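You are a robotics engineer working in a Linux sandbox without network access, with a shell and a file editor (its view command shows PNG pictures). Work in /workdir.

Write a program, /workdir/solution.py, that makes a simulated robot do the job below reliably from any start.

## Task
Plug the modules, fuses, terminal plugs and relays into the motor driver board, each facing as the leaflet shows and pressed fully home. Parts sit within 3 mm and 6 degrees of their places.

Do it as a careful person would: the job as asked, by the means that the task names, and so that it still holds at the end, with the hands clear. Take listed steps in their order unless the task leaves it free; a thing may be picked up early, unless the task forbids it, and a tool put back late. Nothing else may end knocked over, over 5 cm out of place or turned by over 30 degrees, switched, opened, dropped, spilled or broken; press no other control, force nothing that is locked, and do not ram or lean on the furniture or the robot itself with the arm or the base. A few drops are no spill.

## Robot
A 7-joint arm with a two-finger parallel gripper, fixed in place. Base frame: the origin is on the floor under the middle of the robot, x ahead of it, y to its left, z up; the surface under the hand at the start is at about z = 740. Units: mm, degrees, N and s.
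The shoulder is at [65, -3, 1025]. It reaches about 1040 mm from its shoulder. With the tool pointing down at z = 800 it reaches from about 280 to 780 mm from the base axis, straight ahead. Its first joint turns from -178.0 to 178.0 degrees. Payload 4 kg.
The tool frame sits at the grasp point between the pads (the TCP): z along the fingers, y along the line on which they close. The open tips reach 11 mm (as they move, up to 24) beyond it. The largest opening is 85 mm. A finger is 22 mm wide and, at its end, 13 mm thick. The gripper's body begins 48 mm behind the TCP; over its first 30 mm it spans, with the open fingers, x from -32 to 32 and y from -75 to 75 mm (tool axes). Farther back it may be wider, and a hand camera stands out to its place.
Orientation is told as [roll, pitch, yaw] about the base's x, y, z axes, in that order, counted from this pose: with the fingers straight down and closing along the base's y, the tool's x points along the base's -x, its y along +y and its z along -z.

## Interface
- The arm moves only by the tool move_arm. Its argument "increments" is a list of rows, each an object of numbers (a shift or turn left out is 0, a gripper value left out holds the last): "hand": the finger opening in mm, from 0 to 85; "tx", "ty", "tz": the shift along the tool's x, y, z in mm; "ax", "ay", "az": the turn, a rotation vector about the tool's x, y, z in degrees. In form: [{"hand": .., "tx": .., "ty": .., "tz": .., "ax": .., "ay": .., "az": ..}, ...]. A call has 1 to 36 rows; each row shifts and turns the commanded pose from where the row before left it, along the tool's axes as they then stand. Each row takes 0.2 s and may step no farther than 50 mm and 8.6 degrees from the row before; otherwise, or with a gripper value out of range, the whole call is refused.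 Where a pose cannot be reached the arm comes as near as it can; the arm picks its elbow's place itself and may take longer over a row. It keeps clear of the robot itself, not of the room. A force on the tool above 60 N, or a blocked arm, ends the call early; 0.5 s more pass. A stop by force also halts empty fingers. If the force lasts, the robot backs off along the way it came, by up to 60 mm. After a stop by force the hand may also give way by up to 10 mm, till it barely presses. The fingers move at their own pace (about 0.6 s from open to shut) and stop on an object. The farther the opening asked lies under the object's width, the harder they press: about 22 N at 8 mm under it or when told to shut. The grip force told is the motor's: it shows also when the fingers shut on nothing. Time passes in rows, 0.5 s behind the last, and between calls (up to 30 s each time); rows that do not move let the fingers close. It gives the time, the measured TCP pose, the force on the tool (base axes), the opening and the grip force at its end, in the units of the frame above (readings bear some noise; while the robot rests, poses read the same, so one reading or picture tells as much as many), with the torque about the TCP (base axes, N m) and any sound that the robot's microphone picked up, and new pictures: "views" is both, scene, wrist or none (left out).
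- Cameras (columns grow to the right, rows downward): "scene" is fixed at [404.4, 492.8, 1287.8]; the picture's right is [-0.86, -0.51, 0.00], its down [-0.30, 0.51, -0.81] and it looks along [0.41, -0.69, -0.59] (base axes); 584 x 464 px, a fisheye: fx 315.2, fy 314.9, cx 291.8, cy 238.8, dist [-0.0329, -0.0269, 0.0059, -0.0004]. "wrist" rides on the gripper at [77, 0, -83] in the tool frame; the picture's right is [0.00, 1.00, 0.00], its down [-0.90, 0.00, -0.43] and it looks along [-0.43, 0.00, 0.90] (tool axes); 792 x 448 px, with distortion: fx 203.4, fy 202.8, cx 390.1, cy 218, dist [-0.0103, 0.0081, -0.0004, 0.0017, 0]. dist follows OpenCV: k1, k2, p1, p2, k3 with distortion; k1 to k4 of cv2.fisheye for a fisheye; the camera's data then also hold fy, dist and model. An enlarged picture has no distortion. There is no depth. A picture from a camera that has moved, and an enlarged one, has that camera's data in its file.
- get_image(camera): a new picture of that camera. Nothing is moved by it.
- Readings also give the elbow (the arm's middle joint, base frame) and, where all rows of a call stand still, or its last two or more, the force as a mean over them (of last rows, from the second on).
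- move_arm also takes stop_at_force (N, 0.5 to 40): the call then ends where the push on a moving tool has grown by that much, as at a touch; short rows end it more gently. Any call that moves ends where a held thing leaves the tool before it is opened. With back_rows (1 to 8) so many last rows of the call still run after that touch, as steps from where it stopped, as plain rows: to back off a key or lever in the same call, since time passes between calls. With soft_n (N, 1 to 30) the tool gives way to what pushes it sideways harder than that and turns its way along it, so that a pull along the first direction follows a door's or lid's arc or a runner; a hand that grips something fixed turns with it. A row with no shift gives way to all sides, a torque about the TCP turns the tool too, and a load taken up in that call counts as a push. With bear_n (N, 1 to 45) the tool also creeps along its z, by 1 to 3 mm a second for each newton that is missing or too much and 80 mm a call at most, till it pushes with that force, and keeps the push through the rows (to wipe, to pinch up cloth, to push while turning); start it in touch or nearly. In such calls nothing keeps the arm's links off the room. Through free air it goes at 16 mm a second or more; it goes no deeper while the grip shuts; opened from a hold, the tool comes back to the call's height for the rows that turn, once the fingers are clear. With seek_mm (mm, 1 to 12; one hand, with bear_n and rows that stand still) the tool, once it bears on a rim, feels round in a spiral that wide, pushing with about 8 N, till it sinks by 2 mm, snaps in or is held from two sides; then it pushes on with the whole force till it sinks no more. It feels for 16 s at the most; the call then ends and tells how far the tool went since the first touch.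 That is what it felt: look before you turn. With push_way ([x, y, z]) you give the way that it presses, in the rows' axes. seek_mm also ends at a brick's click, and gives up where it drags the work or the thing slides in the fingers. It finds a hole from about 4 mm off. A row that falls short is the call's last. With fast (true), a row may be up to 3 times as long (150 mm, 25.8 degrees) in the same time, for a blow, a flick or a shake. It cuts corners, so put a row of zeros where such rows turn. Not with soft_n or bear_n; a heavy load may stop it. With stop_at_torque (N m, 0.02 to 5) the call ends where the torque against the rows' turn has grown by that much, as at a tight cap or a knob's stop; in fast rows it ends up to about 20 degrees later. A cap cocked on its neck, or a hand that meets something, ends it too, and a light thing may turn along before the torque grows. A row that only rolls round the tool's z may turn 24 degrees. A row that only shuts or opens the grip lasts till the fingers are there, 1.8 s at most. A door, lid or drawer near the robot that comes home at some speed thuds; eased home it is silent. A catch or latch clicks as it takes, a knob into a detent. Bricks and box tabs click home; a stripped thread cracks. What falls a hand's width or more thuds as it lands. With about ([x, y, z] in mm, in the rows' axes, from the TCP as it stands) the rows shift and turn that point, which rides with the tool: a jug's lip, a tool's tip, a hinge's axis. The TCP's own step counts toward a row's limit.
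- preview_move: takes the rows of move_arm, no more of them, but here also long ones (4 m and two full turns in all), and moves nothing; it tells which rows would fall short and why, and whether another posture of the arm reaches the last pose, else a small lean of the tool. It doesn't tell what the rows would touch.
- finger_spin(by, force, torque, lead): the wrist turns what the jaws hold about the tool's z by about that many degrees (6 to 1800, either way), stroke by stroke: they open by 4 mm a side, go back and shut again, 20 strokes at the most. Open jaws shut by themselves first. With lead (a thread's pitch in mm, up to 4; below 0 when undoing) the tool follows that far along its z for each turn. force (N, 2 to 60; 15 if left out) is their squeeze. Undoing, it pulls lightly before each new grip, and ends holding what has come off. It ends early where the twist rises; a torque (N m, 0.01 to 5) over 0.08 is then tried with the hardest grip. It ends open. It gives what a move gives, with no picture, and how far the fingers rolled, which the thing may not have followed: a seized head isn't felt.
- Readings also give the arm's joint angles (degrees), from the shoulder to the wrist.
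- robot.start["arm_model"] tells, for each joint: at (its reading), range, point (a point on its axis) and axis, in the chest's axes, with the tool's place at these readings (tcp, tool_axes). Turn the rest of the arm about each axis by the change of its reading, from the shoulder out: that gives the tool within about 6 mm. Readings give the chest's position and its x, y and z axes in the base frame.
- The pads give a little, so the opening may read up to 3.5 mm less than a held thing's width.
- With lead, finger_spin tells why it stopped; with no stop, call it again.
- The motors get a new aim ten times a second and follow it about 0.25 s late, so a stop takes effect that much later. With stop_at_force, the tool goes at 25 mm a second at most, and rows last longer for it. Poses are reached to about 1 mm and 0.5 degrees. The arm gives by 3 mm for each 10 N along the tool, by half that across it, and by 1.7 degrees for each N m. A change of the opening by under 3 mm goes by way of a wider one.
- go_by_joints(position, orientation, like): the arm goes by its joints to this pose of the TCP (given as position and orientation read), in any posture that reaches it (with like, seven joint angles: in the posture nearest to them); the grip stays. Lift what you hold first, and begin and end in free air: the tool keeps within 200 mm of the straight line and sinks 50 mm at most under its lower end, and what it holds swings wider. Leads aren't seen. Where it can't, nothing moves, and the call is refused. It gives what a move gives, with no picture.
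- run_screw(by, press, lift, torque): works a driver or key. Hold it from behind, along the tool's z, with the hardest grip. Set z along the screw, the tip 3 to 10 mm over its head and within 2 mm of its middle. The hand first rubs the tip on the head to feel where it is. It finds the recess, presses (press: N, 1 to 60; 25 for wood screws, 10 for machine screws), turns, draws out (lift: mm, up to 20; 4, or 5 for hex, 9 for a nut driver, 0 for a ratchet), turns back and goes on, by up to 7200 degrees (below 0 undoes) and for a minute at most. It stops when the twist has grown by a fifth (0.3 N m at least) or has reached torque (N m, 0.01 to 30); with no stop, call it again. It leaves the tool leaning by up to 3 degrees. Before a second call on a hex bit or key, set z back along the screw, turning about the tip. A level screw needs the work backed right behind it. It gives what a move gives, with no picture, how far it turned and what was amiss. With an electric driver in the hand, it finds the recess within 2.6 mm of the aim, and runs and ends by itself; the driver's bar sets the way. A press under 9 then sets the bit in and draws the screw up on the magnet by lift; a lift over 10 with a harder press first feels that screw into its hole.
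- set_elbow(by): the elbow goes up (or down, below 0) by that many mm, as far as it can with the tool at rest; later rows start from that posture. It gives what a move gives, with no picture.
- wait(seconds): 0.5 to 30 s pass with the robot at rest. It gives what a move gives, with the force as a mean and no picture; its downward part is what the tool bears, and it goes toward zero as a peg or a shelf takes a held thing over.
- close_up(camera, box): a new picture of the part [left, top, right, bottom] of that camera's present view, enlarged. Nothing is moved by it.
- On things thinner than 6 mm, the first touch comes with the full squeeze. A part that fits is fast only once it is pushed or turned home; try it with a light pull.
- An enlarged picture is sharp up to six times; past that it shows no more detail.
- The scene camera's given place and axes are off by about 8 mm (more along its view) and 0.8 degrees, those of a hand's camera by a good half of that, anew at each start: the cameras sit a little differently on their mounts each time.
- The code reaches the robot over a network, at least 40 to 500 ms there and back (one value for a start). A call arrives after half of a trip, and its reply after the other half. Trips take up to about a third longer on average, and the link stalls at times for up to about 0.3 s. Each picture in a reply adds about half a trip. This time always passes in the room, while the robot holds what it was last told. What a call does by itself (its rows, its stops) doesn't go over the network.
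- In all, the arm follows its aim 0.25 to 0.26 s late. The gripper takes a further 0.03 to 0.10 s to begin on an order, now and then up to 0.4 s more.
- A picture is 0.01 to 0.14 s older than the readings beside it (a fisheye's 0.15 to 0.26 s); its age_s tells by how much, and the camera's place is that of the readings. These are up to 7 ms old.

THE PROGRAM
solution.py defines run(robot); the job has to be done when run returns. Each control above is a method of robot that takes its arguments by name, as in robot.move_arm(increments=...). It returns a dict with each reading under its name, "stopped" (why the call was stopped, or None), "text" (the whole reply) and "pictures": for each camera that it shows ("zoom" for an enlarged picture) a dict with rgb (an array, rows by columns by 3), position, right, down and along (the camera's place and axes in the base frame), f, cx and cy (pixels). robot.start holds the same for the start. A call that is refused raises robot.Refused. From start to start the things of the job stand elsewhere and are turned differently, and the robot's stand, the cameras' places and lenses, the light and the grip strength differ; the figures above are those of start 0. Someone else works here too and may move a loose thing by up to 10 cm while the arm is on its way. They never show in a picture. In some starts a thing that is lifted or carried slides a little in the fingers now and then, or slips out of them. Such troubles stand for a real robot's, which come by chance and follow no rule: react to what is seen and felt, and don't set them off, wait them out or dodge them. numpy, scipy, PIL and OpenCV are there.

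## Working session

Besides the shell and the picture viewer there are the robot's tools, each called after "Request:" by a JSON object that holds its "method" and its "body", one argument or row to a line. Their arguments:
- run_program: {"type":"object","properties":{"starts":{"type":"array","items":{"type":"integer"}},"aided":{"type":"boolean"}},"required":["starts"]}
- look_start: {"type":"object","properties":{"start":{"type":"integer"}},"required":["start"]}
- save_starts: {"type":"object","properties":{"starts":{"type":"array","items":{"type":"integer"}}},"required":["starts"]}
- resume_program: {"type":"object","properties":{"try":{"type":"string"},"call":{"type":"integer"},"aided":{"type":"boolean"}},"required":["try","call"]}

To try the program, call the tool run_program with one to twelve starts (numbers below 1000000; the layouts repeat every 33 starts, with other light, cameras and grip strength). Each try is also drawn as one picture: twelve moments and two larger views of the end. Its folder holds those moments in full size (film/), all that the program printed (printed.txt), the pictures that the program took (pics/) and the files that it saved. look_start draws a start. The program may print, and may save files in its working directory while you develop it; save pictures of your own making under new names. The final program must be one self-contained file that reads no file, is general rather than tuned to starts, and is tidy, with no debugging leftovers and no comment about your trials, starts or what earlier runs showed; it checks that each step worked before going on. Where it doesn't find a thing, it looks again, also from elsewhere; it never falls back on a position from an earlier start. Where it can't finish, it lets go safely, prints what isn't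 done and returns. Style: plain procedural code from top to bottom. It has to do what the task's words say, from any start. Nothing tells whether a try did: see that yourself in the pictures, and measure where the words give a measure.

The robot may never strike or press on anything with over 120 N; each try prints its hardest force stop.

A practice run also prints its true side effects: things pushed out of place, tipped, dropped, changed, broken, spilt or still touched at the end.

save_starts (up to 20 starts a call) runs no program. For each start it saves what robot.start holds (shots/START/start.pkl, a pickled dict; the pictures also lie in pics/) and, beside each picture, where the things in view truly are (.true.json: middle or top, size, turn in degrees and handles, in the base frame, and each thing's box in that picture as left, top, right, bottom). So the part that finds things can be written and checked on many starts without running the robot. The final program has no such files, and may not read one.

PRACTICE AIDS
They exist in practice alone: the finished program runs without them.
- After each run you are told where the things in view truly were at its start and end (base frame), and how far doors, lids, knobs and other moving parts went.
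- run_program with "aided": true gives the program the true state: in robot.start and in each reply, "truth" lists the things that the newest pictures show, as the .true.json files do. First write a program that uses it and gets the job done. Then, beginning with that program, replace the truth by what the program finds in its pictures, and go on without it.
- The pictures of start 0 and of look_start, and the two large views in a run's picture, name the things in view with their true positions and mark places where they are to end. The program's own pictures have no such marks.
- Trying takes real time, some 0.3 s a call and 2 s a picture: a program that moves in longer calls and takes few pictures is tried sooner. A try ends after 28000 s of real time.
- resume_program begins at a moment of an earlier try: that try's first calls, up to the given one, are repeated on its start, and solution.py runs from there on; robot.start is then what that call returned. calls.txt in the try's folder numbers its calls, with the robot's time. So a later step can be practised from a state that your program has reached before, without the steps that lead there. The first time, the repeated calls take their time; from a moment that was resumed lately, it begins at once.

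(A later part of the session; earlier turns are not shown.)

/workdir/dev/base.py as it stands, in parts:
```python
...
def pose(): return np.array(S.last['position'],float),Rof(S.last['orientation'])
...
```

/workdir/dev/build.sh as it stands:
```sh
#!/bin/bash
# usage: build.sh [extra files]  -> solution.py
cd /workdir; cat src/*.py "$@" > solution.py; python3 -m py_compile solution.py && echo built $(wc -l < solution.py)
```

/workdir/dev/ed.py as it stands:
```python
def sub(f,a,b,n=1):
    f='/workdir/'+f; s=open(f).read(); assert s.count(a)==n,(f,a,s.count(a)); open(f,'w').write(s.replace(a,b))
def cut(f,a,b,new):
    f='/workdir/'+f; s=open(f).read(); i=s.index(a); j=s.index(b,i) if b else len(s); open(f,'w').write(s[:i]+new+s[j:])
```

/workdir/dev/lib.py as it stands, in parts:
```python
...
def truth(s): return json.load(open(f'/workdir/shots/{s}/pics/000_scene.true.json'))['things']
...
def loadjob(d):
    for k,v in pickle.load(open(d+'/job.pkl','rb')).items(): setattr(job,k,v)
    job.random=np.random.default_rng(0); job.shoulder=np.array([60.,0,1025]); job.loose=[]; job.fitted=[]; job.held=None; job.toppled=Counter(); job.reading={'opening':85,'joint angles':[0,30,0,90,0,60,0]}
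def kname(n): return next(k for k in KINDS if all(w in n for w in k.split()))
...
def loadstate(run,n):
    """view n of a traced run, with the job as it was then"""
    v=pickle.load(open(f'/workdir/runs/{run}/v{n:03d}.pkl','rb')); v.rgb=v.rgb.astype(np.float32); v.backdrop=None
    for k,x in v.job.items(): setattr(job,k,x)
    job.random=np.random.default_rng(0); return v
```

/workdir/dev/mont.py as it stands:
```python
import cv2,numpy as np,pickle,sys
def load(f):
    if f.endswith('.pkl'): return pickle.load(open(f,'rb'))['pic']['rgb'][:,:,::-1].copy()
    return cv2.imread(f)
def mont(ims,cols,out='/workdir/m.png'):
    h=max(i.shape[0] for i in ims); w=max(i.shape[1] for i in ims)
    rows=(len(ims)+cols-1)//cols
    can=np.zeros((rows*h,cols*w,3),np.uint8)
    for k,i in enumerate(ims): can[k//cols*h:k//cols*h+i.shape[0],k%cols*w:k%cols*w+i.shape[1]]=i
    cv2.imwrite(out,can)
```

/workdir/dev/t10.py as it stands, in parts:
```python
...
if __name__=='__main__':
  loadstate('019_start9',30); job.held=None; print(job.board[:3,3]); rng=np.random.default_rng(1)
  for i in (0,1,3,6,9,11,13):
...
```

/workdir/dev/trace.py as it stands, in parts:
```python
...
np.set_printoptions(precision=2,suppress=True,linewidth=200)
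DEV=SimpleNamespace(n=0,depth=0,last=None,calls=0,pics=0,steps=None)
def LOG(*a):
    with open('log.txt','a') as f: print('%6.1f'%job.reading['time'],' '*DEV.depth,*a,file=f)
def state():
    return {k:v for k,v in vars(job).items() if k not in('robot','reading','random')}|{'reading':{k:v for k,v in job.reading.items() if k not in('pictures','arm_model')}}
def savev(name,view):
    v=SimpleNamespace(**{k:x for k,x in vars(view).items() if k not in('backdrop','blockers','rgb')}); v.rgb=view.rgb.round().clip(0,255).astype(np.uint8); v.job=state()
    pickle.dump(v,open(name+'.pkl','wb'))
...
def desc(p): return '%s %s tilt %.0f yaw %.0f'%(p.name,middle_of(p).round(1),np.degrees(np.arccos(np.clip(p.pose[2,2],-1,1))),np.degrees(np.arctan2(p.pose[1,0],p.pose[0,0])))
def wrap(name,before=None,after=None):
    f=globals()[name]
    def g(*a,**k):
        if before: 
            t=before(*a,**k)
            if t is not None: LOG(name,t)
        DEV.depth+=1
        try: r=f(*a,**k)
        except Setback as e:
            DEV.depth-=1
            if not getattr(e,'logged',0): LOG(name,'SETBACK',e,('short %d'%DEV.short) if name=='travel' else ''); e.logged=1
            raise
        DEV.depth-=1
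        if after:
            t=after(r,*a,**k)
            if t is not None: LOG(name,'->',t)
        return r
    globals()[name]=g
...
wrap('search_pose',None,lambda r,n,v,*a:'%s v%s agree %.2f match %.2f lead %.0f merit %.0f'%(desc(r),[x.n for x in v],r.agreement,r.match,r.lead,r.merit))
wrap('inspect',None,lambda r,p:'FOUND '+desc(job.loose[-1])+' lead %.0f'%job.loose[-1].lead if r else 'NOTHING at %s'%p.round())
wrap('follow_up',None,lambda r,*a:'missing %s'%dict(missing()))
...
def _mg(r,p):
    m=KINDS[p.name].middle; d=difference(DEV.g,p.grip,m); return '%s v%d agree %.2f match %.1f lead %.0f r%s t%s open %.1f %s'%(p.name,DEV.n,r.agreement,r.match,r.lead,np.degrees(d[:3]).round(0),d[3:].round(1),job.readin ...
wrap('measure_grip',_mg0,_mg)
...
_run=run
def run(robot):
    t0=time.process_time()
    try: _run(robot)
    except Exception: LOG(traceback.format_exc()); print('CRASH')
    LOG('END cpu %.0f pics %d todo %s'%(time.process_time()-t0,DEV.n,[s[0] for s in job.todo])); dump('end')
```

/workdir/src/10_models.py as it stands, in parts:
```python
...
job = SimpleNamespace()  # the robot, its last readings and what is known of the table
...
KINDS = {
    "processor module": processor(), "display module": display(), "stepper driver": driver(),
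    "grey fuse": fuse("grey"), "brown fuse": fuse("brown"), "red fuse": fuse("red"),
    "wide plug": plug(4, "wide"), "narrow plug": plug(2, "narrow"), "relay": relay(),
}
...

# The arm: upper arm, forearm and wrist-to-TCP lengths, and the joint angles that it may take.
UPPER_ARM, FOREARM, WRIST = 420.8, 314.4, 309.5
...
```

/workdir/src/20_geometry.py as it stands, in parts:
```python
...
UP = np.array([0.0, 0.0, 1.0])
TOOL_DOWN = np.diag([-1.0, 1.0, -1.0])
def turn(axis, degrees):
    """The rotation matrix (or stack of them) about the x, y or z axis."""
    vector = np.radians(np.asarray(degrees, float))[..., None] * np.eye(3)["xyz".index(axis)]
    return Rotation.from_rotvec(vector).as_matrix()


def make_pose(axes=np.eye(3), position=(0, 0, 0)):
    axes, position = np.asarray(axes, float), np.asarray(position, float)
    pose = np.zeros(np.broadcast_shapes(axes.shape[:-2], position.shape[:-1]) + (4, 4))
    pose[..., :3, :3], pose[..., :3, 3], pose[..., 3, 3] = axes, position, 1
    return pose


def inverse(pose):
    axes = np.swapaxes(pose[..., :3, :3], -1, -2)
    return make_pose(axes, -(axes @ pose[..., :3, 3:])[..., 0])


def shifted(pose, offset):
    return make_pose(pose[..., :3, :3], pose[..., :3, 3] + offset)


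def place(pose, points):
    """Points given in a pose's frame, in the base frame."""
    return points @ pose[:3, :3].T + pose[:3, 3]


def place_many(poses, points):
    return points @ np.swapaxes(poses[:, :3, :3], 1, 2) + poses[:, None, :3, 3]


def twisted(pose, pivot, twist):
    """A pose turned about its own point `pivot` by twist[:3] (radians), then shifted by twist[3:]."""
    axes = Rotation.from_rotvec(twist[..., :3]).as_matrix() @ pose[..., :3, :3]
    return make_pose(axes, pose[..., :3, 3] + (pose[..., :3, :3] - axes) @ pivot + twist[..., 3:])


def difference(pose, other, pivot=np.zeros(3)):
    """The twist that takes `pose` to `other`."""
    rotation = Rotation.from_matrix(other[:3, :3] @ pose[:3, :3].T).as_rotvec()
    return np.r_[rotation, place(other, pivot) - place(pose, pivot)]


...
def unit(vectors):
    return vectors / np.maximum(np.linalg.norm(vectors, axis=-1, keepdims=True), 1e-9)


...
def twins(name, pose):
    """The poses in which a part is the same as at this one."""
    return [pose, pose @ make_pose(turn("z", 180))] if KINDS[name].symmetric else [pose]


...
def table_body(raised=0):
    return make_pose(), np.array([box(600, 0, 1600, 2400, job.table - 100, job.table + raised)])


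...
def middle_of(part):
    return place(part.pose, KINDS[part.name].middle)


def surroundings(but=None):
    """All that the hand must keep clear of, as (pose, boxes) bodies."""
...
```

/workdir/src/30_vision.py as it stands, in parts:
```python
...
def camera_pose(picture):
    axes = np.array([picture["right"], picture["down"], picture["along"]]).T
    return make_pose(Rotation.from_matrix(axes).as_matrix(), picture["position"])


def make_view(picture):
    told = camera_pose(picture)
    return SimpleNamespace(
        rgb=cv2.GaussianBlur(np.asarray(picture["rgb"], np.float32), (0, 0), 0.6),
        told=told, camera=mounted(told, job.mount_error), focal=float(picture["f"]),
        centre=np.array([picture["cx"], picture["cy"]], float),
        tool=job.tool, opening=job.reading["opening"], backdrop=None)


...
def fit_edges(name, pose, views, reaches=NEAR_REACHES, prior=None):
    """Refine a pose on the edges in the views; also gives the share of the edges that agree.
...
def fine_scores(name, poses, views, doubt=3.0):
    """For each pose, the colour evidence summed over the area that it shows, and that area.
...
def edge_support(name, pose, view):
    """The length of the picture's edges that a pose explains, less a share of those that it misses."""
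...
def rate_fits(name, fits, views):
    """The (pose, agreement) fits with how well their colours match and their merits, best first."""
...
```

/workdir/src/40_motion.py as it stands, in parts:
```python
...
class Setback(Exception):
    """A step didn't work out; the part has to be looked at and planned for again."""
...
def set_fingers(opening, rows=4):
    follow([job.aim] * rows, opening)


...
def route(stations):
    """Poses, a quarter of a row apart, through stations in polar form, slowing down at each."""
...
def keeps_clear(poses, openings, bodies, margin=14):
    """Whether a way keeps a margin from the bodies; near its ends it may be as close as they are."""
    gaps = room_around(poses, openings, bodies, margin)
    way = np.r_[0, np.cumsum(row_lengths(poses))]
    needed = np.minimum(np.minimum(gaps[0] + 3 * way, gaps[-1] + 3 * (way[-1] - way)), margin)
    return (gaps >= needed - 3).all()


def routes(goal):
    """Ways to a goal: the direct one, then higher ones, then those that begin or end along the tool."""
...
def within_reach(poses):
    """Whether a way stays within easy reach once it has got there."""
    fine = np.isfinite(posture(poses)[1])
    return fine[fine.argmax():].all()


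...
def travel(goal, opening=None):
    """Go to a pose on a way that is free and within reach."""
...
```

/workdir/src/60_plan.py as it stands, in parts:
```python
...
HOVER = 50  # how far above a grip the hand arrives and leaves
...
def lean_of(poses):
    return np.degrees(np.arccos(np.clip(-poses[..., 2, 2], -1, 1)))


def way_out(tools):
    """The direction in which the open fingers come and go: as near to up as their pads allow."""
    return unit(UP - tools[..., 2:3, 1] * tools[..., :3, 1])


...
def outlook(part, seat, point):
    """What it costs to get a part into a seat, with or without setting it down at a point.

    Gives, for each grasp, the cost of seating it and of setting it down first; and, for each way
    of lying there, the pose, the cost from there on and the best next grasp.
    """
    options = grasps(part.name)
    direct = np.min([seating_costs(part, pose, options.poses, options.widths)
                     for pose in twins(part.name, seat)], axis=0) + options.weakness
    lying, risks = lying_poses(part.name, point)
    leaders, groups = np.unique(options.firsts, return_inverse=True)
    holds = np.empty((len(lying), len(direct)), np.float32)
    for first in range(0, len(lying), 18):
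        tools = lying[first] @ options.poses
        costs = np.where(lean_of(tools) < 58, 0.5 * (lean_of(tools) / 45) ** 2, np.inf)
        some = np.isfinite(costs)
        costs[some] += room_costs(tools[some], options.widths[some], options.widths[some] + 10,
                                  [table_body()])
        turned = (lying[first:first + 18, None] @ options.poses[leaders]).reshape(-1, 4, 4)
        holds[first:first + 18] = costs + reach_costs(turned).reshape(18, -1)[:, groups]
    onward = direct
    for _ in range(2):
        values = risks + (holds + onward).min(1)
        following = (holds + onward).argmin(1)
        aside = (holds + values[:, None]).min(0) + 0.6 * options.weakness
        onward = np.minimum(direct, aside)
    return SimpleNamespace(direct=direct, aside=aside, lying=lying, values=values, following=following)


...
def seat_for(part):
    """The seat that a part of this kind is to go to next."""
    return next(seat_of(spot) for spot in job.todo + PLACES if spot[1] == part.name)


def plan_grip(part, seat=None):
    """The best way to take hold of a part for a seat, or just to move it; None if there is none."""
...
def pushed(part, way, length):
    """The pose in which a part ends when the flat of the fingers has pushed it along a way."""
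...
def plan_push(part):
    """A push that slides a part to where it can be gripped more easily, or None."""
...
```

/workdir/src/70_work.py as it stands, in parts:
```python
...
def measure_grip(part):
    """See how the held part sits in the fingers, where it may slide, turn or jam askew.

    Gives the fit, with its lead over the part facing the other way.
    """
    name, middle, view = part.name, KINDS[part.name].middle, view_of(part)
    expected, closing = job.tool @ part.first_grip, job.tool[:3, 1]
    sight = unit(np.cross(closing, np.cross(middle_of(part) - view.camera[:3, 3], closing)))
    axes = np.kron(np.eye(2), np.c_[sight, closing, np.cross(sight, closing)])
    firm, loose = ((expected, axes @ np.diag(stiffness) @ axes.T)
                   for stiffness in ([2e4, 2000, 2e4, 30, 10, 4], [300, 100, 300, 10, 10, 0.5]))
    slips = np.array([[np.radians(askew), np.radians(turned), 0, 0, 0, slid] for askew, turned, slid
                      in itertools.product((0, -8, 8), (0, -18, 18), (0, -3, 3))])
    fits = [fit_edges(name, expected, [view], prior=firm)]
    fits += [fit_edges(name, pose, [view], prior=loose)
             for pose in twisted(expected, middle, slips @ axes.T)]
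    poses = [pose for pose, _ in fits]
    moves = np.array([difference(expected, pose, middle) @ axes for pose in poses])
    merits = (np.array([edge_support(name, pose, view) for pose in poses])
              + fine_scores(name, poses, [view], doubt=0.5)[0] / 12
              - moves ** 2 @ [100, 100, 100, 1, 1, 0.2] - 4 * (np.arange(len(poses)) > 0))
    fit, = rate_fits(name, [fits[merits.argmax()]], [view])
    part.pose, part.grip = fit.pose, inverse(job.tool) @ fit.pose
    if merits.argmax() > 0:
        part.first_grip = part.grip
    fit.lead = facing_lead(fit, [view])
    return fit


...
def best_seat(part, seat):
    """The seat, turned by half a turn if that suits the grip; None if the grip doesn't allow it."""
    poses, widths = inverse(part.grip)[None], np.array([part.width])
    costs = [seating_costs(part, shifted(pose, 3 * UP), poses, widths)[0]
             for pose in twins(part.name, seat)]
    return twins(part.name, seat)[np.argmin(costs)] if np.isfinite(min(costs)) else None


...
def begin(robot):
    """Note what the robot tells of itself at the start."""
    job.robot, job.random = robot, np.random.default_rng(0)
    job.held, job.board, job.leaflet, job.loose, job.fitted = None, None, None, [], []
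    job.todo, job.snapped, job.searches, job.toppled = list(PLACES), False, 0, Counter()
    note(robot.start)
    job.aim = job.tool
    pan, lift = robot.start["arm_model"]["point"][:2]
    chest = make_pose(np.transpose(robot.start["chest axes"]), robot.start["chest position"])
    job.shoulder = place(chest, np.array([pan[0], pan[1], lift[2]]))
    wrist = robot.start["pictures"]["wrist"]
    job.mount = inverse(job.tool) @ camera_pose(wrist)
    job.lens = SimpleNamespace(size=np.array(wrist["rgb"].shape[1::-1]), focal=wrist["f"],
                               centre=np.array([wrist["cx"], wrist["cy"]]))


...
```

Request:
{"method": "run_program", "body": {
  "starts": [0]
}}

```text
start 0: the program ran to its end; ended at 55 s after 87 calls; force stops 0; side effects: none; picture: runs/021_start0/film.png
truly, at the start (base frame, mm): plug-in relay middle [622.0, 499.0, 761.0], turned 155.0 degrees; plug-in relay middle [408.0, 157.0, 761.0], turned -77.0 degrees; plug-in relay middle [775.0, -301.0, 761.0], turned 145.0 degrees; stepper driver middle [441.0, 103.0, 751.0], turned -149.0 degrees; stepper driver middle [743.0, 451.0, 751.0], turned 32.0 degrees; wide terminal plug middle [535.0, 283.0, 751.0], turned 142.0 degrees; wide terminal plug middle [569.0, -75.0, 754.0], turned -158.0 degrees; wide terminal plug middle [715.0, -222.0, 750.0], turned 178.0 degrees; display module middle [461.0, -81.0, 749.0], turned -29.0 degrees; processor module middle [727.0, 256.0, 747.0], turned -156.0 degrees; narrow terminal plug middle [703.0, 472.0, 750.0], turned 19.0 degrees; red blade fuse middle [673.0, 368.0, 746.0], turned -1.0 degrees; brown blade fuse middle [455.0, 6.0, 742.0], turned -87.0 degrees; grey blade fuse middle [468.0, 241.0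, 742.0], turned 35.0 degrees
truly, at the end (base frame, mm): plug-in relay middle [622.0, 499.0, 761.0], turned 155.0 degrees; plug-in relay middle [408.0, 157.0, 761.0], turned -77.0 degrees; plug-in relay middle [775.0, -301.0, 761.0], turned 145.0 degrees; stepper driver middle [441.0, 103.0, 751.0], turned -149.0 degrees; stepper driver middle [743.0, 451.0, 751.0], turned 32.0 degrees; wide terminal plug middle [535.0, 283.0, 751.0], turned 142.0 degrees; wide terminal plug middle [569.0, -75.0, 754.0], turned -158.0 degrees; display module middle [461.0, -81.0, 749.0], turned -29.0 degrees; processor module middle [727.0, 256.0, 747.0], turned -156.0 degrees; narrow terminal plug middle [703.0, 472.0, 750.0], turned 19.0 degrees; red blade fuse middle [673.0, 368.0, 746.0], turned -1.0 degrees; brown blade fuse middle [455.0, 6.0, 742.0], turned -87.0 degrees; grey blade fuse middle [468.0, 241.0, 742.0], turned 35.0 degrees
3.16  186.87   47.52] closeup ['stopped', 'text', '15.35 times; it has an f, cx and cy of its own', 'pictures'] wait [-382.7  186.7   47.5] cam [-383.15  186.85   47.52]
 step move [-383.   186.7   47.4] cam [-383.45  186.86   47.52] closeup ['stopped', 'text', '15.35 times; it has an f, cx and cy of its own', 'pictures'] wait [-383.   186.7   47.4] cam [-383.45  186.86   47.52]
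 step move [-383.3  186.7   47.4] cam [-383.75  186.87   47.52] closeup ['stopped', 'text', '15.35 times; it has an f, cx and cy of its own', 'pictures'] wait [-383.3  186.6   47.4] cam [-383.75  186.86   47.52]
 step move [-383.2  185.7   47.5] cam [-383.36  186.19   47.42] closeup ['stopped', 'text', '15.35 times; it has an f, cx and cy of its own', 'pictures'] wait [-383.2  185.7   47.5] cam [-383.34  186.17   47.54]
 down move [-383.1  186.7   47.9] cam [-383.8   187.07   47.78] closeup ['stopped', 'text', '15.35 times; it has an f, cx and cy of its own', 'pictures'] wait [-383.1  186.8   48. ] cam [-383.78  187.09   47.91]
far move [-177.9  210.1   35.8] cam [-178.7   208.69   35.9 ] closeup ['stopped', 'text', '15.35 times; it has an f, cx and cy of its own', 'pictures'] wait [-177.9  209.9   35.9] cam [-178.33  208.65   36.21]
 step move [-178.1  209.8   34.8] cam [-178.81  208.78   35.18] closeup ['stopped', 'text', '15.35 times; it has an f, cx and cy of its own', 'pictures'] wait [-178.1  209.8   34.9] cam [-178.8   208.78   35.26]
 step move [-177.7  208.8   35. ] cam [-178.55  207.74   35.25] closeup ['stopped', 'text', '15.35 times; it has an f, cx and cy of its own', 'pictures'] wait [-177.7  208.9   35. ] cam [-178.54  207.72   35.23]
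 step move [-178.   208.9   35. ] cam [-178.84  207.73   35.24] closeup ['stopped', 'text', '15.35 times; it has an f, cx and cy of its own', 'pictures'] wait [-178.   208.9   35. ] cam [-178.84  207.73   35.24]
 step move [-179.2  208.4   35.8] cam [-179.94  207.11   36.22] closeup ['stopped', 'text', '15.35 times; it has an f, cx and cy of its own', 'pictures'] wait [-179.2  208.4   35.8] cam [-179.95  207.1    36.22]
 step move [-179.5  208.4   35.8] cam [-180.25  207.11   36.23] closeup ['stopped', 'text', '15.35 times; it has an f, cx and cy of its own', 'pictures'] wait [-179.5  208.4   35.8] cam [-180.25  207.1    36.22]
 down move [-178.7  207.4   35.4] cam [-179.49  206.38   35.63] closeup ['stopped', 'text', '15.35 times; it has an f, cx and cy of its own', 'pictures'] wait [-178.6  207.5   35.7] cam [-179.33  206.39   35.8 ]
```

```bash
cd /workdir; cat runs/021_start0/printed.txt | sed 's/  */ /g' | cut -c1-230
```

```text
start [279.4, 365.3, 1006.9] [ 76.8 -0.8 -82.3]
start move [0. 0. 0.] cam [0.24 0.09 0.04] closeup ['stopped', 'text', '15.35 times; it has an f, cx and cy of its own', 'pictures'] wait [0. 0. 0.] cam [0.1 0. 0. ]
far move [-98.3 117.8 47.5] cam [-99.4 117.17 47.72] closeup ['stopped', 'text', '15.35 times; it has an f, cx and cy of its own', 'pictures'] wait [-98.8 118.3 47.5] cam [-99.76 117.53 47.8 ]
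 step move [-99.1 118.3 47.4] cam [-100.08 117.53 47.7 ] closeup ['stopped', 'text', '15.35 times; it has an f, cx and cy of its own', 'pictures'] wait [-99.1 118.3 47.4] cam [-100.08 117.53 47.7 ]
 step move [-99.4 118.3 47.4] cam [-100.38 117.53 47.7 ] closeup ['stopped', 'text', '15.35 times; it has an f, cx and cy of its own', 'pictures'] wait [-99.4 118.3 47.4] cam [-100.38 117.53 47.7 ]
 step move [-99.7 118.3 47.4] cam [-100.68 117.53 47.7 ] closeup ['stopped', 'text', '15.35 times; it has an f, cx and cy of its own', 'pictures'] wait [-99.7 118.3 47.4] cam [-100.68 117.53 47.7 ]
 step move [-100.7 117.7 47.7] cam [-101.76 116.73 47.7 ] closeup ['stopped', 'text', '15.35 times; it has an f, cx and cy of its own', 'pictures'] wait [-100.7 117.8 47.6] cam [-101.77 116.73 47.6 ]
 step move [-101.5 116.3 47.4] cam [-102.35 115.63 47.8 ] closeup ['stopped', 'text', '15.35 times; it has an f, cx and cy of its own', 'pictures'] wait [-101.5 116.4 47.4] cam [-102.25 115.62 47.79]
 down move [-102.1 115.9 47.2] cam [-103.03 115.33 47.19] closeup ['stopped', 'text', '15.35 times; it has an f, cx and cy of its own', 'pictures'] wait [-102.1 116. 47.4] cam [-103.04 115.34 47.4 ]
far move [-383. 187.4 47.5] cam [-383.17 187.8 47.58] closeup ['stopped', 'text', '15.35 times; it has an f, cx and cy of its own', 'pictures'] wait [-382.9 187.5 47.4] cam [-383.07 187.89 47.52]
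 step move [-383.2 187.5 47.4] cam [-383.36 187.89 47.52] closeup ['stopped', 'text', '15.35 times; it has an f, cx and cy of its own', 'pictures'] wait [-383.2 187.5 47.4] cam [-383.36 187.89 47.52]
 step move [-382.7 186.7 47.4] cam [-383.16 186.87 47.52] closeup ['stopped', 'text', '15.35 times; it has an f, cx and cy of its own', 'pictures'] wait [-382.7 186.7 47.5] cam [-383.15 186.85 47.52]
 step move [-383. 186.7 47.4] cam [-383.45 186.86 47.52] closeup ['stopped', 'text', '15.35 times; it has an f, cx and cy of its own', 'pictures'] wait [-383. 186.7 47.4] cam [-383.45 186.86 47.52]
 step move [-383.3 186.7 47.4] cam [-383.75 186.87 47.52] closeup ['stopped', 'text', '15.35 times; it has an f, cx and cy of its own', 'pictures'] wait [-383.3 186.6 47.4] cam [-383.75 186.86 47.52]
 step move [-383.2 185.7 47.5] cam [-383.36 186.19 47.42] closeup ['stopped', 'text', '15.35 times; it has an f, cx and cy of its own', 'pictures'] wait [-383.2 185.7 47.5] cam [-383.34 186.17 47.54]
 down move [-383.1 186.7 47.9] cam [-383.8 187.07 47.78] closeup ['stopped', 'text', '15.35 times; it has an f, cx and cy of its own', 'pictures'] wait [-383.1 186.8 48. ] cam [-383.78 187.09 47.91]
far move [-177.9 210.1 35.8] cam [-178.7 208.69 35.9 ] closeup ['stopped', 'text', '15.35 times; it has an f, cx and cy of its own', 'pictures'] wait [-177.9 209.9 35.9] cam [-178.33 208.65 36.21]
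 step move [-178.1 209.8 34.8] cam [-178.81 208.78 35.18] closeup ['stopped', 'text', '15.35 times; it has an f, cx and cy of its own', 'pictures'] wait [-178.1 209.8 34.9] cam [-178.8 208.78 35.26]
 step move [-177.7 208.8 35. ] cam [-178.55 207.74 35.25] closeup ['stopped', 'text', '15.35 times; it has an f, cx and cy of its own', 'pictures'] wait [-177.7 208.9 35. ] cam [-178.54 207.72 35.23]
 step move [-178. 208.9 35. ] cam [-178.84 207.73 35.24] closeup ['stopped', 'text', '15.35 times; it has an f, cx and cy of its own', 'pictures'] wait [-178. 208.9 35. ] cam [-178.84 207.73 35.24]
 step move [-179.2 208.4 35.8] cam [-179.94 207.11 36.22] closeup ['stopped', 'text', '15.35 times; it has an f, cx and cy of its own', 'pictures'] wait [-179.2 208.4 35.8] cam [-179.95 207.1 36.22]
 step move [-179.5 208.4 35.8] cam [-180.25 207.11 36.23] closeup ['stopped', 'text', '15.35 times; it has an f, cx and cy of its own', 'pictures'] wait [-179.5 208.4 35.8] cam [-180.25 207.1 36.22]
 down move [-178.7 207.4 35.4] cam [-179.49 206.38 35.63] closeup ['stopped', 'text', '15.35 times; it has an f, cx and cy of its own', 'pictures'] wait [-178.6 207.5 35.7] cam [-179.33 206.39 35.8 ]
```

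```bash
cd /workdir/dev; export OMP_NUM_THREADS=1; cat > q6.py <<'E'
from lib import *
def jac(q):
    # joint axes and points of the model arm
    R=np.eye(3); p=job.shoulder.copy(); ax=[];pt=[]
    for a,v,l in (('z',q[0],0),('y',q[1],0),('z',-q[2],UPPER_ARM),('y',q[3],0),('z',-q[4],FOREARM),('y',q[5],0),('z',-q[6],0)):
        ax.append(R[:,'xyz'.index(a)]); pt.append(p); R=R@turn(a,v); p=p+R[:,2]*l
    return np.array([np.cross(a,job.tool[:3,3]-o) for a,o in zip(ax,pt)]).T*np.pi/180,np.array(ax).T
for run in ('019_start9','019_start16','019_start5','019_start10','016_start2'):
    Y=[];A=[];J=[];Ro=[];JR=[]
    for n in range(1,200):
        try: v=loadstate(run,n)
        except Exception: break
        R=job.tool[:3,:3]; Y.append(v.told[:3,3]-job.tool[:3,3]); A.append(np.c_[R,np.eye(3)]); j,jr=jac(job.reading['joint angles']); J.append(j); JR.append(jr)
        Ro.append(Rotation.from_matrix((inverse(job.tool)@v.told)[:3,:3]).as_rotvec(degrees=True))
    Y=np.concatenate(Y);A=np.vstack(A);J=np.vstack(J)
    print(run,'start mount',job.mount[:3,3],'rot',np.mean(Ro,0),np.std(Ro,0))
    for name,M in (('c',A[:,:3]),('c+b',A),('c+J',np.c_[A[:,:3],J[:,:6]]),('all',np.c_[A,J[:,:6]])):
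        x=np.linalg.lstsq(M,Y,rcond=None)[0]; print('  ',name,x,'res',(Y-M@x).reshape(-1,3).std(0))
E
python3 q6.py
```

```text
019_start9 start mount [ 77.7   0.1 -82.1] rot [-19.98 -19.97  88.39] [0.04 0.04 0.03]
   c [ 76.63  -0.22 -82.35] res [0.36 0.33 0.24]
   c+b [ 76.87  -0.01 -83.07  -0.73   0.18  -0.83] res [0.17 0.18 0.2 ]
   c+J [ 76.77  -0.04 -83.1    0.04   0.08   0.     0.03  -0.01   0.  ] res [0.25 0.31 0.27]
   all [ 76.87  -0.02 -83.08  -0.72   0.21  -0.77  -0.     0.01   0.    -0.    -0.     0.  ] res [0.17 0.18 0.2 ]
019_start16 start mount [ 77.4  -0.5 -82.5] rot [-19.98 -20.    88.42] [0.04 0.04 0.03]
   c [ 76.69  -0.02 -82.42] res [0.28 0.3  0.19]
   c+b [ 76.84  -0.01 -83.    -0.65  -0.25  -0.73] res [0.18 0.18 0.18]
   c+J [ 76.8   -0.   -83.12   0.01   0.07  -0.03   0.03   0.01   0.01] res [0.23 0.31 0.31]
   all [ 76.85  -0.01 -83.    -0.64  -0.27  -0.82  -0.    -0.01   0.     0.     0.     0.  ] res [0.18 0.18 0.18]
019_start5 start mount [ 77.5   0.2 -82.2] rot [-19.98 -20.02  88.43] [0.05 0.05 0.04]
   c [ 76.57  -0.08 -82.45] res [0.31 0.31 0.24]
   c+b [ 76.85   0.02 -83.02  -0.61  -0.11  -0.64] res [0.2  0.19 0.2 ]
   c+J [ 76.73  -0.01 -83.18   0.02   0.06  -0.05   0.06   0.02  -0.03] res [0.24 0.26 0.27]
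   all [ 76.85   0.04 -83.06  -0.55  -0.05  -0.74  -0.    -0.02  -0.01   0.02   0.02  -0.01] res [0.2  0.18 0.2 ]
019_start10 start mount [ 77.2  -0.1 -82.5] rot [-19.99 -19.99  88.39] [0.04 0.04 0.03]
   c [ 76.72   0.01 -82.48] res [0.23 0.29 0.2 ]
   c+b [ 76.85  -0.01 -83.01  -0.54  -0.09  -0.54] res [0.16 0.19 0.18]
   c+J [ 76.79  -0.01 -83.09  -0.01   0.03   0.02   0.07  -0.01  -0.05] res [0.2  0.26 0.22]
   all [ 76.84  -0.01 -83.03  -0.52  -0.05  -0.51  -0.     0.    -0.     0.01  -0.    -0.01] res [0.16 0.19 0.18]
016_start2 start mount [ 77.5  -0.6 -82.5] rot [-19.98 -20.05  88.55] [0.08 0.07 0.06]
   c [ 76.67   0.19 -82.45] res [0.3  0.34 0.27]
   c+b [ 76.88   0.01 -82.98  -0.42  -0.44  -0.61] res [0.21 0.22 0.27]
   c+J [ 76.75   0.02 -83.09  -0.03   0.06  -0.01   0.04   0.01  -0.03] res [0.28 0.28 0.31]
   all [ 76.95   0.01 -83.01  -0.39  -0.46  -0.76  -0.01  -0.01   0.01  -0.01   0.01   0.04] res [0.2  0.22 0.26]
```

```bash
cd /workdir/dev
export OMP_NUM_THREADS=1; python3 - <<'E'
from lib import *
import pickle
for s in range(20):
    st=pickle.load(open(f'/workdir/shots/{s}/start.pkl','rb'))
    T=make_pose(Rotation.from_euler("xyz", st["orientation"], degrees=True).as_matrix() @ TOOL_DOWN,st['position'])
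    print((inverse(T)@camera_pose(st['pictures']['wrist']))[:3,3].round(1),end=' ')
E
python3 - <<'E'
from ed import *
sub('src/30_vision.py','''def make_view(picture):
    told = camera_pose(picture)
''','''def make_view(picture):
    """A picture with its camera's pose, freed of the steady offset between that and the TCP's."""
    told = camera_pose(picture)
    job.offsets.append(told[:3, 3] - place(job.tool, CAMERA_PLACE))
    told = shifted(told, -np.mean(job.offsets, axis=0))
''')
sub('src/10_models.py','''# The arm: upper''','''CAMERA_PLACE = np.array([77.0, 0, -83])

# The arm: upper''')
sub('src/70_work.py','''    job.todo, job.snapped,''','''    job.offsets = []
    job.todo, job.snapped,''')
cut('src/70_work.py','    sight = unit(np.cross(closing, np.cross(','    fit, = rate_fits(name, [fits[merits',
'''    sight, level = unit(middle_of(part) - view.camera[:3, 3]), unit(np.cross(closing, UP))
    axes = np.kron(np.eye(2), np.c_[level, closing, np.cross(level, closing)])
    firm, loose = ((expected, axes @ np.diag(stiffness) @ axes.T)
                   for stiffness in ([2e4, 2000, 2e4, 15, 10, 8], [300, 100, 300, 6, 10, 0.5]))
    slips = [np.r_[np.radians(askew * sight + turned * closing), slid * np.cross(sight, closing)]
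             for askew, turned, slid in itertools.product((0, -8, 8), (0, -18, 18), (0, -2.5, 2.5))]
    fits = [fit_edges(name, expected, [view], prior=firm)]
    fits += [fit_edges(name, twisted(expected, middle, slip), [view], prior=loose) for slip in slips]
    poses = [pose for pose, _ in fits]
    moves = np.array([difference(expected, pose, middle) @ axes for pose in poses])
    merits = (np.array([edge_support(name, pose, view) for pose in poses])
              + fine_scores(name, poses, [view], doubt=0.5)[0] / 12
              - moves ** 2 @ [100, 100, 100, 0.7, 1, 0.15] - 4 * (np.arange(len(poses)) > 0))
''')
E
cp /tmp/q4_016.pkl /tmp/q4_a16.pkl; cp /tmp/q4_019.pkl /tmp/q4_a19.pkl
time (python3 q4.py 016 'fuse|relay' & python3 q4.py 019 'fuse|relay'; wait); python3 q5.py 016,019 .
```

```text
[ 76.8  -0.8 -82.3] [ 77.4  -0.4 -82.5] [ 77.5  -0.6 -82.5] [ 76.7   0.7 -82.5] [ 76.6  -0.6 -82.4] [ 77.5   0.2 -82.2] [ 77.2   0.9 -82.1] [ 76.8   0.7 -82.2] [ 77.6  -0.2 -82.2] [ 77.7   0.1 -82.1] [ 77.2  -0.1 -82.5] [ 76.6  -0.8 -82.3] [ 76.9  -0.5 -82.2] [ 76.6  -0.5 -82.1] [ 76.7  -0.7 -82. ] [ 76.8   0.4 -82.6] [ 77.4  -0.5 -82.5] [ 76.7  -0.7 -82.7] [ 76.9   0.1 -80. ] [ 77.   -0.6 -82.1] 6/0 fuse v93 r[-1 3 2] t[-0.2 0. -0.1] a0.88 | v94 r[-1 5 2] t[-0.7 0.1 -0.5] a0.78 | PUSH True True [-1.4 1.4 1.9] 
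6/0 fuse v104 r[3 1 1] t[-0.6 0.2 -0.5] a0.82 | v105 r[4 5 1] t[-0.5 0.3 -0.9] a0.95 | PUSH True False [-3.3 -8.6 -5.5] | v106 r[ 4 -8 1] t[-0.3 0.3 -1.1] a0.98 | v107 r[ 1 -17 -1] t[-5.3 0.3 0.7] a0.75
6/0 fuse v157 r[-3 2 1] t[ 2.4 0.1 -0.7] a0.92 | v158 r[-4 8 1] t[3.1 1.1 0.2] a0.94 | PUSH True True [ 0.6 -0.4 0.5] 
6/2 fuse v67 r[ 0 -3 -1] t[ 0.1 -0.1 -2.2] a0.77 | v68 r[ 0 -3 -1] t[ 0.5 0.1 -1.7] a0.83
6/2 fuse v72 r[ 0 -7 2] t[ 0.4 -0.1 0.1] a0.83 | v73 r[ 0 -6 2] t[ 1.4 -0.2 1.6] a0.86 | PUSH True True [-0.1 0.1 0.1] 
6/2 fuse v76 r[0 4 2] t[-0.4 -0. -2.6] a0.75 | v77 r[0 3 2] t[ 0.1 -0.4 -1.8] a0.88
9/10 rela v214 r[-1 0 0] t[-0.1 -0.  0.2] a0.44 | v215 r[ 0 -1 0] t[-0.6 -0.2 1.9] a0.64 | PUSH True True [ 0.1 -0.7 -1.2] 
9/10 rela v218 r[0 0 0] t[ 0. -0.4 0.1] a0.96 | v219 r[1 1 1] t[-0.5 0.1 1.7] a0.88 | PUSH True True [0.2 0.2 3. ] 
9/16 fuse v104 r[-1 0 -2] t[-0.6 -0.1 -0.5] a0.93 | v105 r[ 0 0 -2] t[-1.5 -0. -1. ] a0.95 | PUSH False False [-3.5 0.4 -5.3] | v106 r[ 2 -6 0] t[-2.2 0.1 -1. ] a0.71 | PUSH True True [ 0.5 0.2 -1. ] 
9/16 fuse v114 r[-3 0 2] t[ 2.2 1. -0.5] a0.95 | v115 r[-2 0 2] t[2.5 0.4 0.6] a0.88 | PUSH True True [-0.6 0.3 -0.8] 
9/16 rela v138 r[ 0 0 -1] t[-0. -0.4 -1.1] a0.68 | v139 r[ 0 -1 0] t[-0.3 0.1 -1.7] a0.68 | PUSH True True [-0.2 0.1 -0.1] 
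9/16 rela v142 r[0 0 0] t[ 0.2 -0.2 0.1] a0.60 | v143 r[-1 10 -2] t[ 0.8 -0.1 -0.3] a0.56 | PUSH True True [ 0.2 -0.1 -0.3] 
9/5 fuse v70 r[0 0 0] t[-0.4 0.1 -0.3] a0.78 | v71 r[ 2 10 1] t[-0.6 0.1 0.5] a0.93 | PUSH True True [ 1.1 -0.4 -0. ] 
9/5 rela v107 r[0 5 0] t[-0.1 -0.4 -0.9] a0.74 | v108 r[0 1 0] t[ 0.1 -0.6 -0.6] a0.68 | PUSH True True [-0.1 -0.1 0.1] 
9/9 fuse v72 r[0 1 2] t[-0.3 0.1 -0.3] a0.91 | v73 r[1 8 1] t[-0.9 0.1 -0.4] a0.80 | PUSH False False [ 2.1 -0.5 1.3] | v74 r[1 7 1] t[-0.9 0. -0.5] a0.96 | PUSH True True [-0.1 -0.2 2.5] 
9/9 fuse v82 r[ 2 3 -2] t[-0.1 0.  0.2] a0.89 | v83 r[ 1 3 -2] t[ 0.6 -0.4 1.8] a0.93 | PUSH False False [ 0.4 -0.  4.9] | v84 r[ 0 -3 -2] t[ 0.5 -0.2 1.7] a0.87 | PUSH False False [1.5 0.3 0.4] | v85 r[ 1 -7 -2] t[ 0.5 -0.2 0.7] a0.94 | PUSH True True [0.3 0. 0.3] 
9/9 fuse v88 r[ 1 4 -1] t[-0.1 0.6 -1.4] a0.90 | v89 r[ 1 2 -1] t[-0.2 -0.4 -1.6] a0.87
9/9 rela v118 r[ 1 -4 0] t[ 0.5 -0.  4. ] a0.69 | v119 r[ 0 -3 0] t[ 0.6 -0.  4.3] a0.82 | PUSH True True [ 0.2 -0.3 1.3] 
9/9 rela v126 r[0 1 1] t[-0.1 0.6 0.4] a0.69 | v127 r[-2 0 -1] t[0.3 0.4 0.4] a0.47 | PUSH False False [ 0.2 -0.5 5. ] | v128 r[-1 1 -1] t[ 0.5 -0.4 0.1] a0.56 | PUSH True True [-0. -0.7 0. ] 
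48
real	3m15.634s
user	5m1.036s
sys	0m6.628s
```

```bash
cd /workdir/dev; python3 - <<'E'
from ed import *
sub('src/70_work.py','''              - moves ** 2 @ [100, 100, 100, 0.7, 1, 0.15] - 4 * (np.arange(len(poses)) > 0))
''','''              - moves ** 2 @ [stiff, stiff, stiff, 0.7, 1, 0.15] - 4 * (np.arange(len(poses)) > 0))
''')
sub('src/70_work.py','''    poses = [pose for pose, _ in fits]
''','''    poses, stiff = [pose for pose, _ in fits], KINDS[name].area / 2
''')
sub('src/60_plan.py','''                     for pose in twins(part.name, seat)], axis=0) + options.weakness
''','''                     for pose in twins(part.name, seat)], axis=0) + options.weakness
    if KINDS[part.name].socket == "fuse":  # seen from straight above, its tilt doesn't show
        sights = unit(KINDS[part.name].middle - place_many(options.poses, CAMERA_PLACE[None])[:, 0])
        direct += 2.5 * (sights[:, 2] < -0.88)
''')
f='dev/trace.py'
sub(f,"v.job=state()","v.job=state(); v.truth=DEV.truth")
sub(f,"steps=None)","steps=None,truth=None)")
sub(f,"def wrap(name","""def terr(p):
    if not DEV.truth: return ''
    T=DEV.truth['things'] if isinstance(DEV.truth,dict) else DEV.truth
    T=[t for t in T if all(w in t['name'] for w in p.name.split())]
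    if not T: return ' T?'
    m=middle_of(p); t=min(T,key=lambda t:np.linalg.norm(m-t['centre']))
    return ' TRUE d%s tilt %+.0f yaw %+.0f'%((m-t['centre']).round(1),np.degrees(np.arccos(np.clip(p.pose[2,2],-1,1)))-t['tilt'],(np.degrees(np.arctan2(p.pose[1,0],p.pose[0,0]))-t['yaw']+(90 if KINDS[p.name].symmetric else 180))%(180 if KINDS[p.name].symmetric else 360)-(90 if KINDS[p.name].symmetric else 180))
class Spy:
    def __init__(s,r): s.r=r
    def __getattr__(s,k): return getattr(s.r,k)
    def close_up(s,**k):
        r=s.r.close_up(**k); DEV.truth=r.get('truth'); return r
def wrap(name""")
sub(f,"else 'SLID')","else 'SLID')+terr(p)")
sub(f,"' lead %.0f'%job.loose[-1].lead if r","' lead %.0f'%job.loose[-1].lead+terr(job.loose[-1]) if r")
sub(f,"try: _run(robot)","try: _run(Spy(robot))")
sub(f,"if k not in('pictures','arm_model')","if k not in('pictures','arm_model','truth')")
E
cd ..; dev/build.sh dev/trace.py; cat > dev/t12.py <<'E'
from lib import *
import glob
# start 16: the far fuse
for f in sorted(glob.glob('/workdir/runs/019_start16/plan*.pkl'))[5:9]:
    for k,x in pickle.load(open(f,'rb')).items(): setattr(job,k,x)
    job.random=np.random.default_rng(0); job.held=None
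    for p in job.loose: p.tried=[]
    p=[p for p in job.loose if p.name=='grey fuse']
    if not p: continue
    p=p[0]; print(f[-10:],middle_of(p),plan_grip(p,seat_for(p)) is not None); q=plan_push(p); print(q and (q.way,q.length,q.cost,lean_of(q.tool)))
    if q:
        goal=shifted(q.tool,HOVER*way_out(q.tool))
        for i,st in enumerate(routes(goal)):
            ps=route(st)
            if keeps_clear(ps,[85,0],[table_body(45)]) and keeps_clear(ps,[85,0],surroundings()) and within_reach(ps[4::2]): print('route',i); break
        p.pose=pushed(p,q.way,q.length); g=plan_grip(p,seat_for(p)); print(g and (g.action,g.cost))
E
cd dev; OMP_NUM_THREADS=1 python3 t12.py
```

```text
built 2482
plan06.pkl [825.02 220.29 740.86] False
(array([-0.87,  0.5 ,  0.  ]), 84, np.float64(2.5474909044901635), np.float64(30.000000000000004))
route 21
('move', np.float64(15.254507736017443))
plan07.pkl [825.02 220.29 740.86] False
(array([-0.87,  0.5 ,  0.  ]), 84, np.float64(2.5474909044901635), np.float64(30.000000000000004))
route 23
('move', np.float64(15.254507736017443))
plan08.pkl [825.02 220.29 740.86] False
(array([-0.87,  0.5 ,  0.  ]), 84, np.float64(2.5474909044901635), np.float64(30.000000000000004))
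route 24
('move', np.float64(15.254507736017443))
plan09.pkl [825.02 220.29 740.86] False
(array([-0.87,  0.5 ,  0.  ]), 84, np.float64(2.5474909044901635), np.float64(30.000000000000004))
route 24
('move', np.float64(15.254507736017443))
```

```bash
cd /workdir; cat > dev/x_drop.py <<'E'

_plug=plug_in; DROPS=Counter({'grey fuse':2,'brown fuse':2,'red fuse':2,'narrow plug':2,'wide plug':1,'stepper driver':1,'display module':1,'relay':1}); _rng=np.random.default_rng(5)
def plug_in(part,seat):
    s=best_seat(part,seat)
    if s is None or not DROPS[part.name]: return _plug(part,seat)
    DROPS[part.name]-=1
    tool=shifted(s@inverse(part.grip),50*UP); p=place(job.board,np.r_[_rng.uniform(-1,1,2)*[120,70],0])
    try: travel(shifted(tool,(p-s[:3,3])*[1,1,0]))
    except Setback: travel(tool)
    LOG('DROPPING',part.name,place(inverse(job.board),middle_of(part)).round())
    set_fingers(part.width+12); job.held=None; raise Setback('dropped on purpose')
E
dev/build.sh dev/trace.py dev/x_drop.py
```

```text
built 2493
```

Request:
{"method": "run_program", "body": {
  "starts": [16],
  "aided": true
}}

```text
start 16: the program ran to its end; ended at 5140 s after 2739 calls; force stops 0; side effects: none; picture: runs/022_start16/film.png
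truly, at the start (base frame, mm): plug-in relay middle [728.0, 203.0, 761.0], turned 48.0 degrees; plug-in relay middle [420.0, 127.0, 761.0], turned -15.0 degrees; plug-in relay middle [554.0, -200.0, 753.0], turned -90.0 degrees; stepper driver middle [509.0, 335.0, 755.0], turned 30.0 degrees; stepper driver middle [459.0, -3.0, 751.0], turned -15.0 degrees; stepper driver middle [459.0, -224.0, 747.0], turned 105.0 degrees; wide terminal plug middle [526.0, 212.0, 754.0], turned -108.0 degrees; wide terminal plug middle [619.0, -196.0, 750.0], turned 159.0 degrees; wide terminal plug middle [365.0, -63.0, 750.0], turned -122.0 degrees; display module middle [682.0, -288.0, 749.0], turned -85.0 degrees; processor module middle [415.0, -143.0, 747.0], turned 38.0 degrees; narrow terminal plug middle [371.0, 185.0, 750.0], turned 59.0 degrees; red blade fuse middle [464.0, 92.0, 744.0], turned 97.0 degrees; brown blade fuse middle [427.0, -331.0, 742.0], turned 93.0 degrees; grey blade fuse middle [826.0, 221.0, 742.0], turned -57.0 degrees; leaflet middle [844.0, -41.0, 873.0], turned -90.0 degrees
truly, at the end (base frame, mm): plug-in relay middle [621.0, 30.0, 780.0], turned -90.0 degrees; plug-in relay middle [621.0, -19.0, 780.0], turned -90.0 degrees; plug-in relay middle [620.0, 80.0, 780.0], turned -90.0 degrees; stepper driver middle [561.0, 80.0, 767.0], turned -90.0 degrees; stepper driver middle [561.0, 30.0, 768.0], turned -90.0 degrees; stepper driver middle [561.0, -20.0, 767.0], turned -90.0 degrees; wide terminal plug middle [505.0, 30.0, 768.0], turned -89.0 degrees; wide terminal plug middle [505.0, -20.0, 767.0], turned -91.0 degrees; wide terminal plug middle [505.0, 80.0, 767.0], turned -90.0 degrees; display module middle [621.0, -80.0,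 766.0], turned -90.0 degrees; processor module middle [561.0, -81.0, 763.0], turned -90.0 degrees; narrow terminal plug middle [505.0, -80.0, 767.0], turned -91.0 degrees; red blade fuse middle [507.0, -140.0, 768.0], turned 90.0 degrees; brown blade fuse middle [561.0, -140.0, 768.0], turned 90.0 degrees; grey blade fuse middle [824.0, 241.0, 742.0], turned -4.0 degrees; leaflet middle [844.0, -41.0, 873.0], turned -90.0 degrees
DISPLAY: dropped on purpose
DRIVER 1: dropped on purpose
DRIVER 2: there is no free way for the arm
DRIVER 2: there is no free way for the arm
FUSE 5 A: dropped on purpose
FUSE 5 A: dropped on purpose
FUSE 10 A: dropped on purpose
FUSE 10 A: dropped on purpose
MOTOR 1: dropped on purpose
12 V IN: dropped on purpose
12 V IN: dropped on purpose
RELAY 1: dropped on purpose
Not done: FUSE 2 A
```

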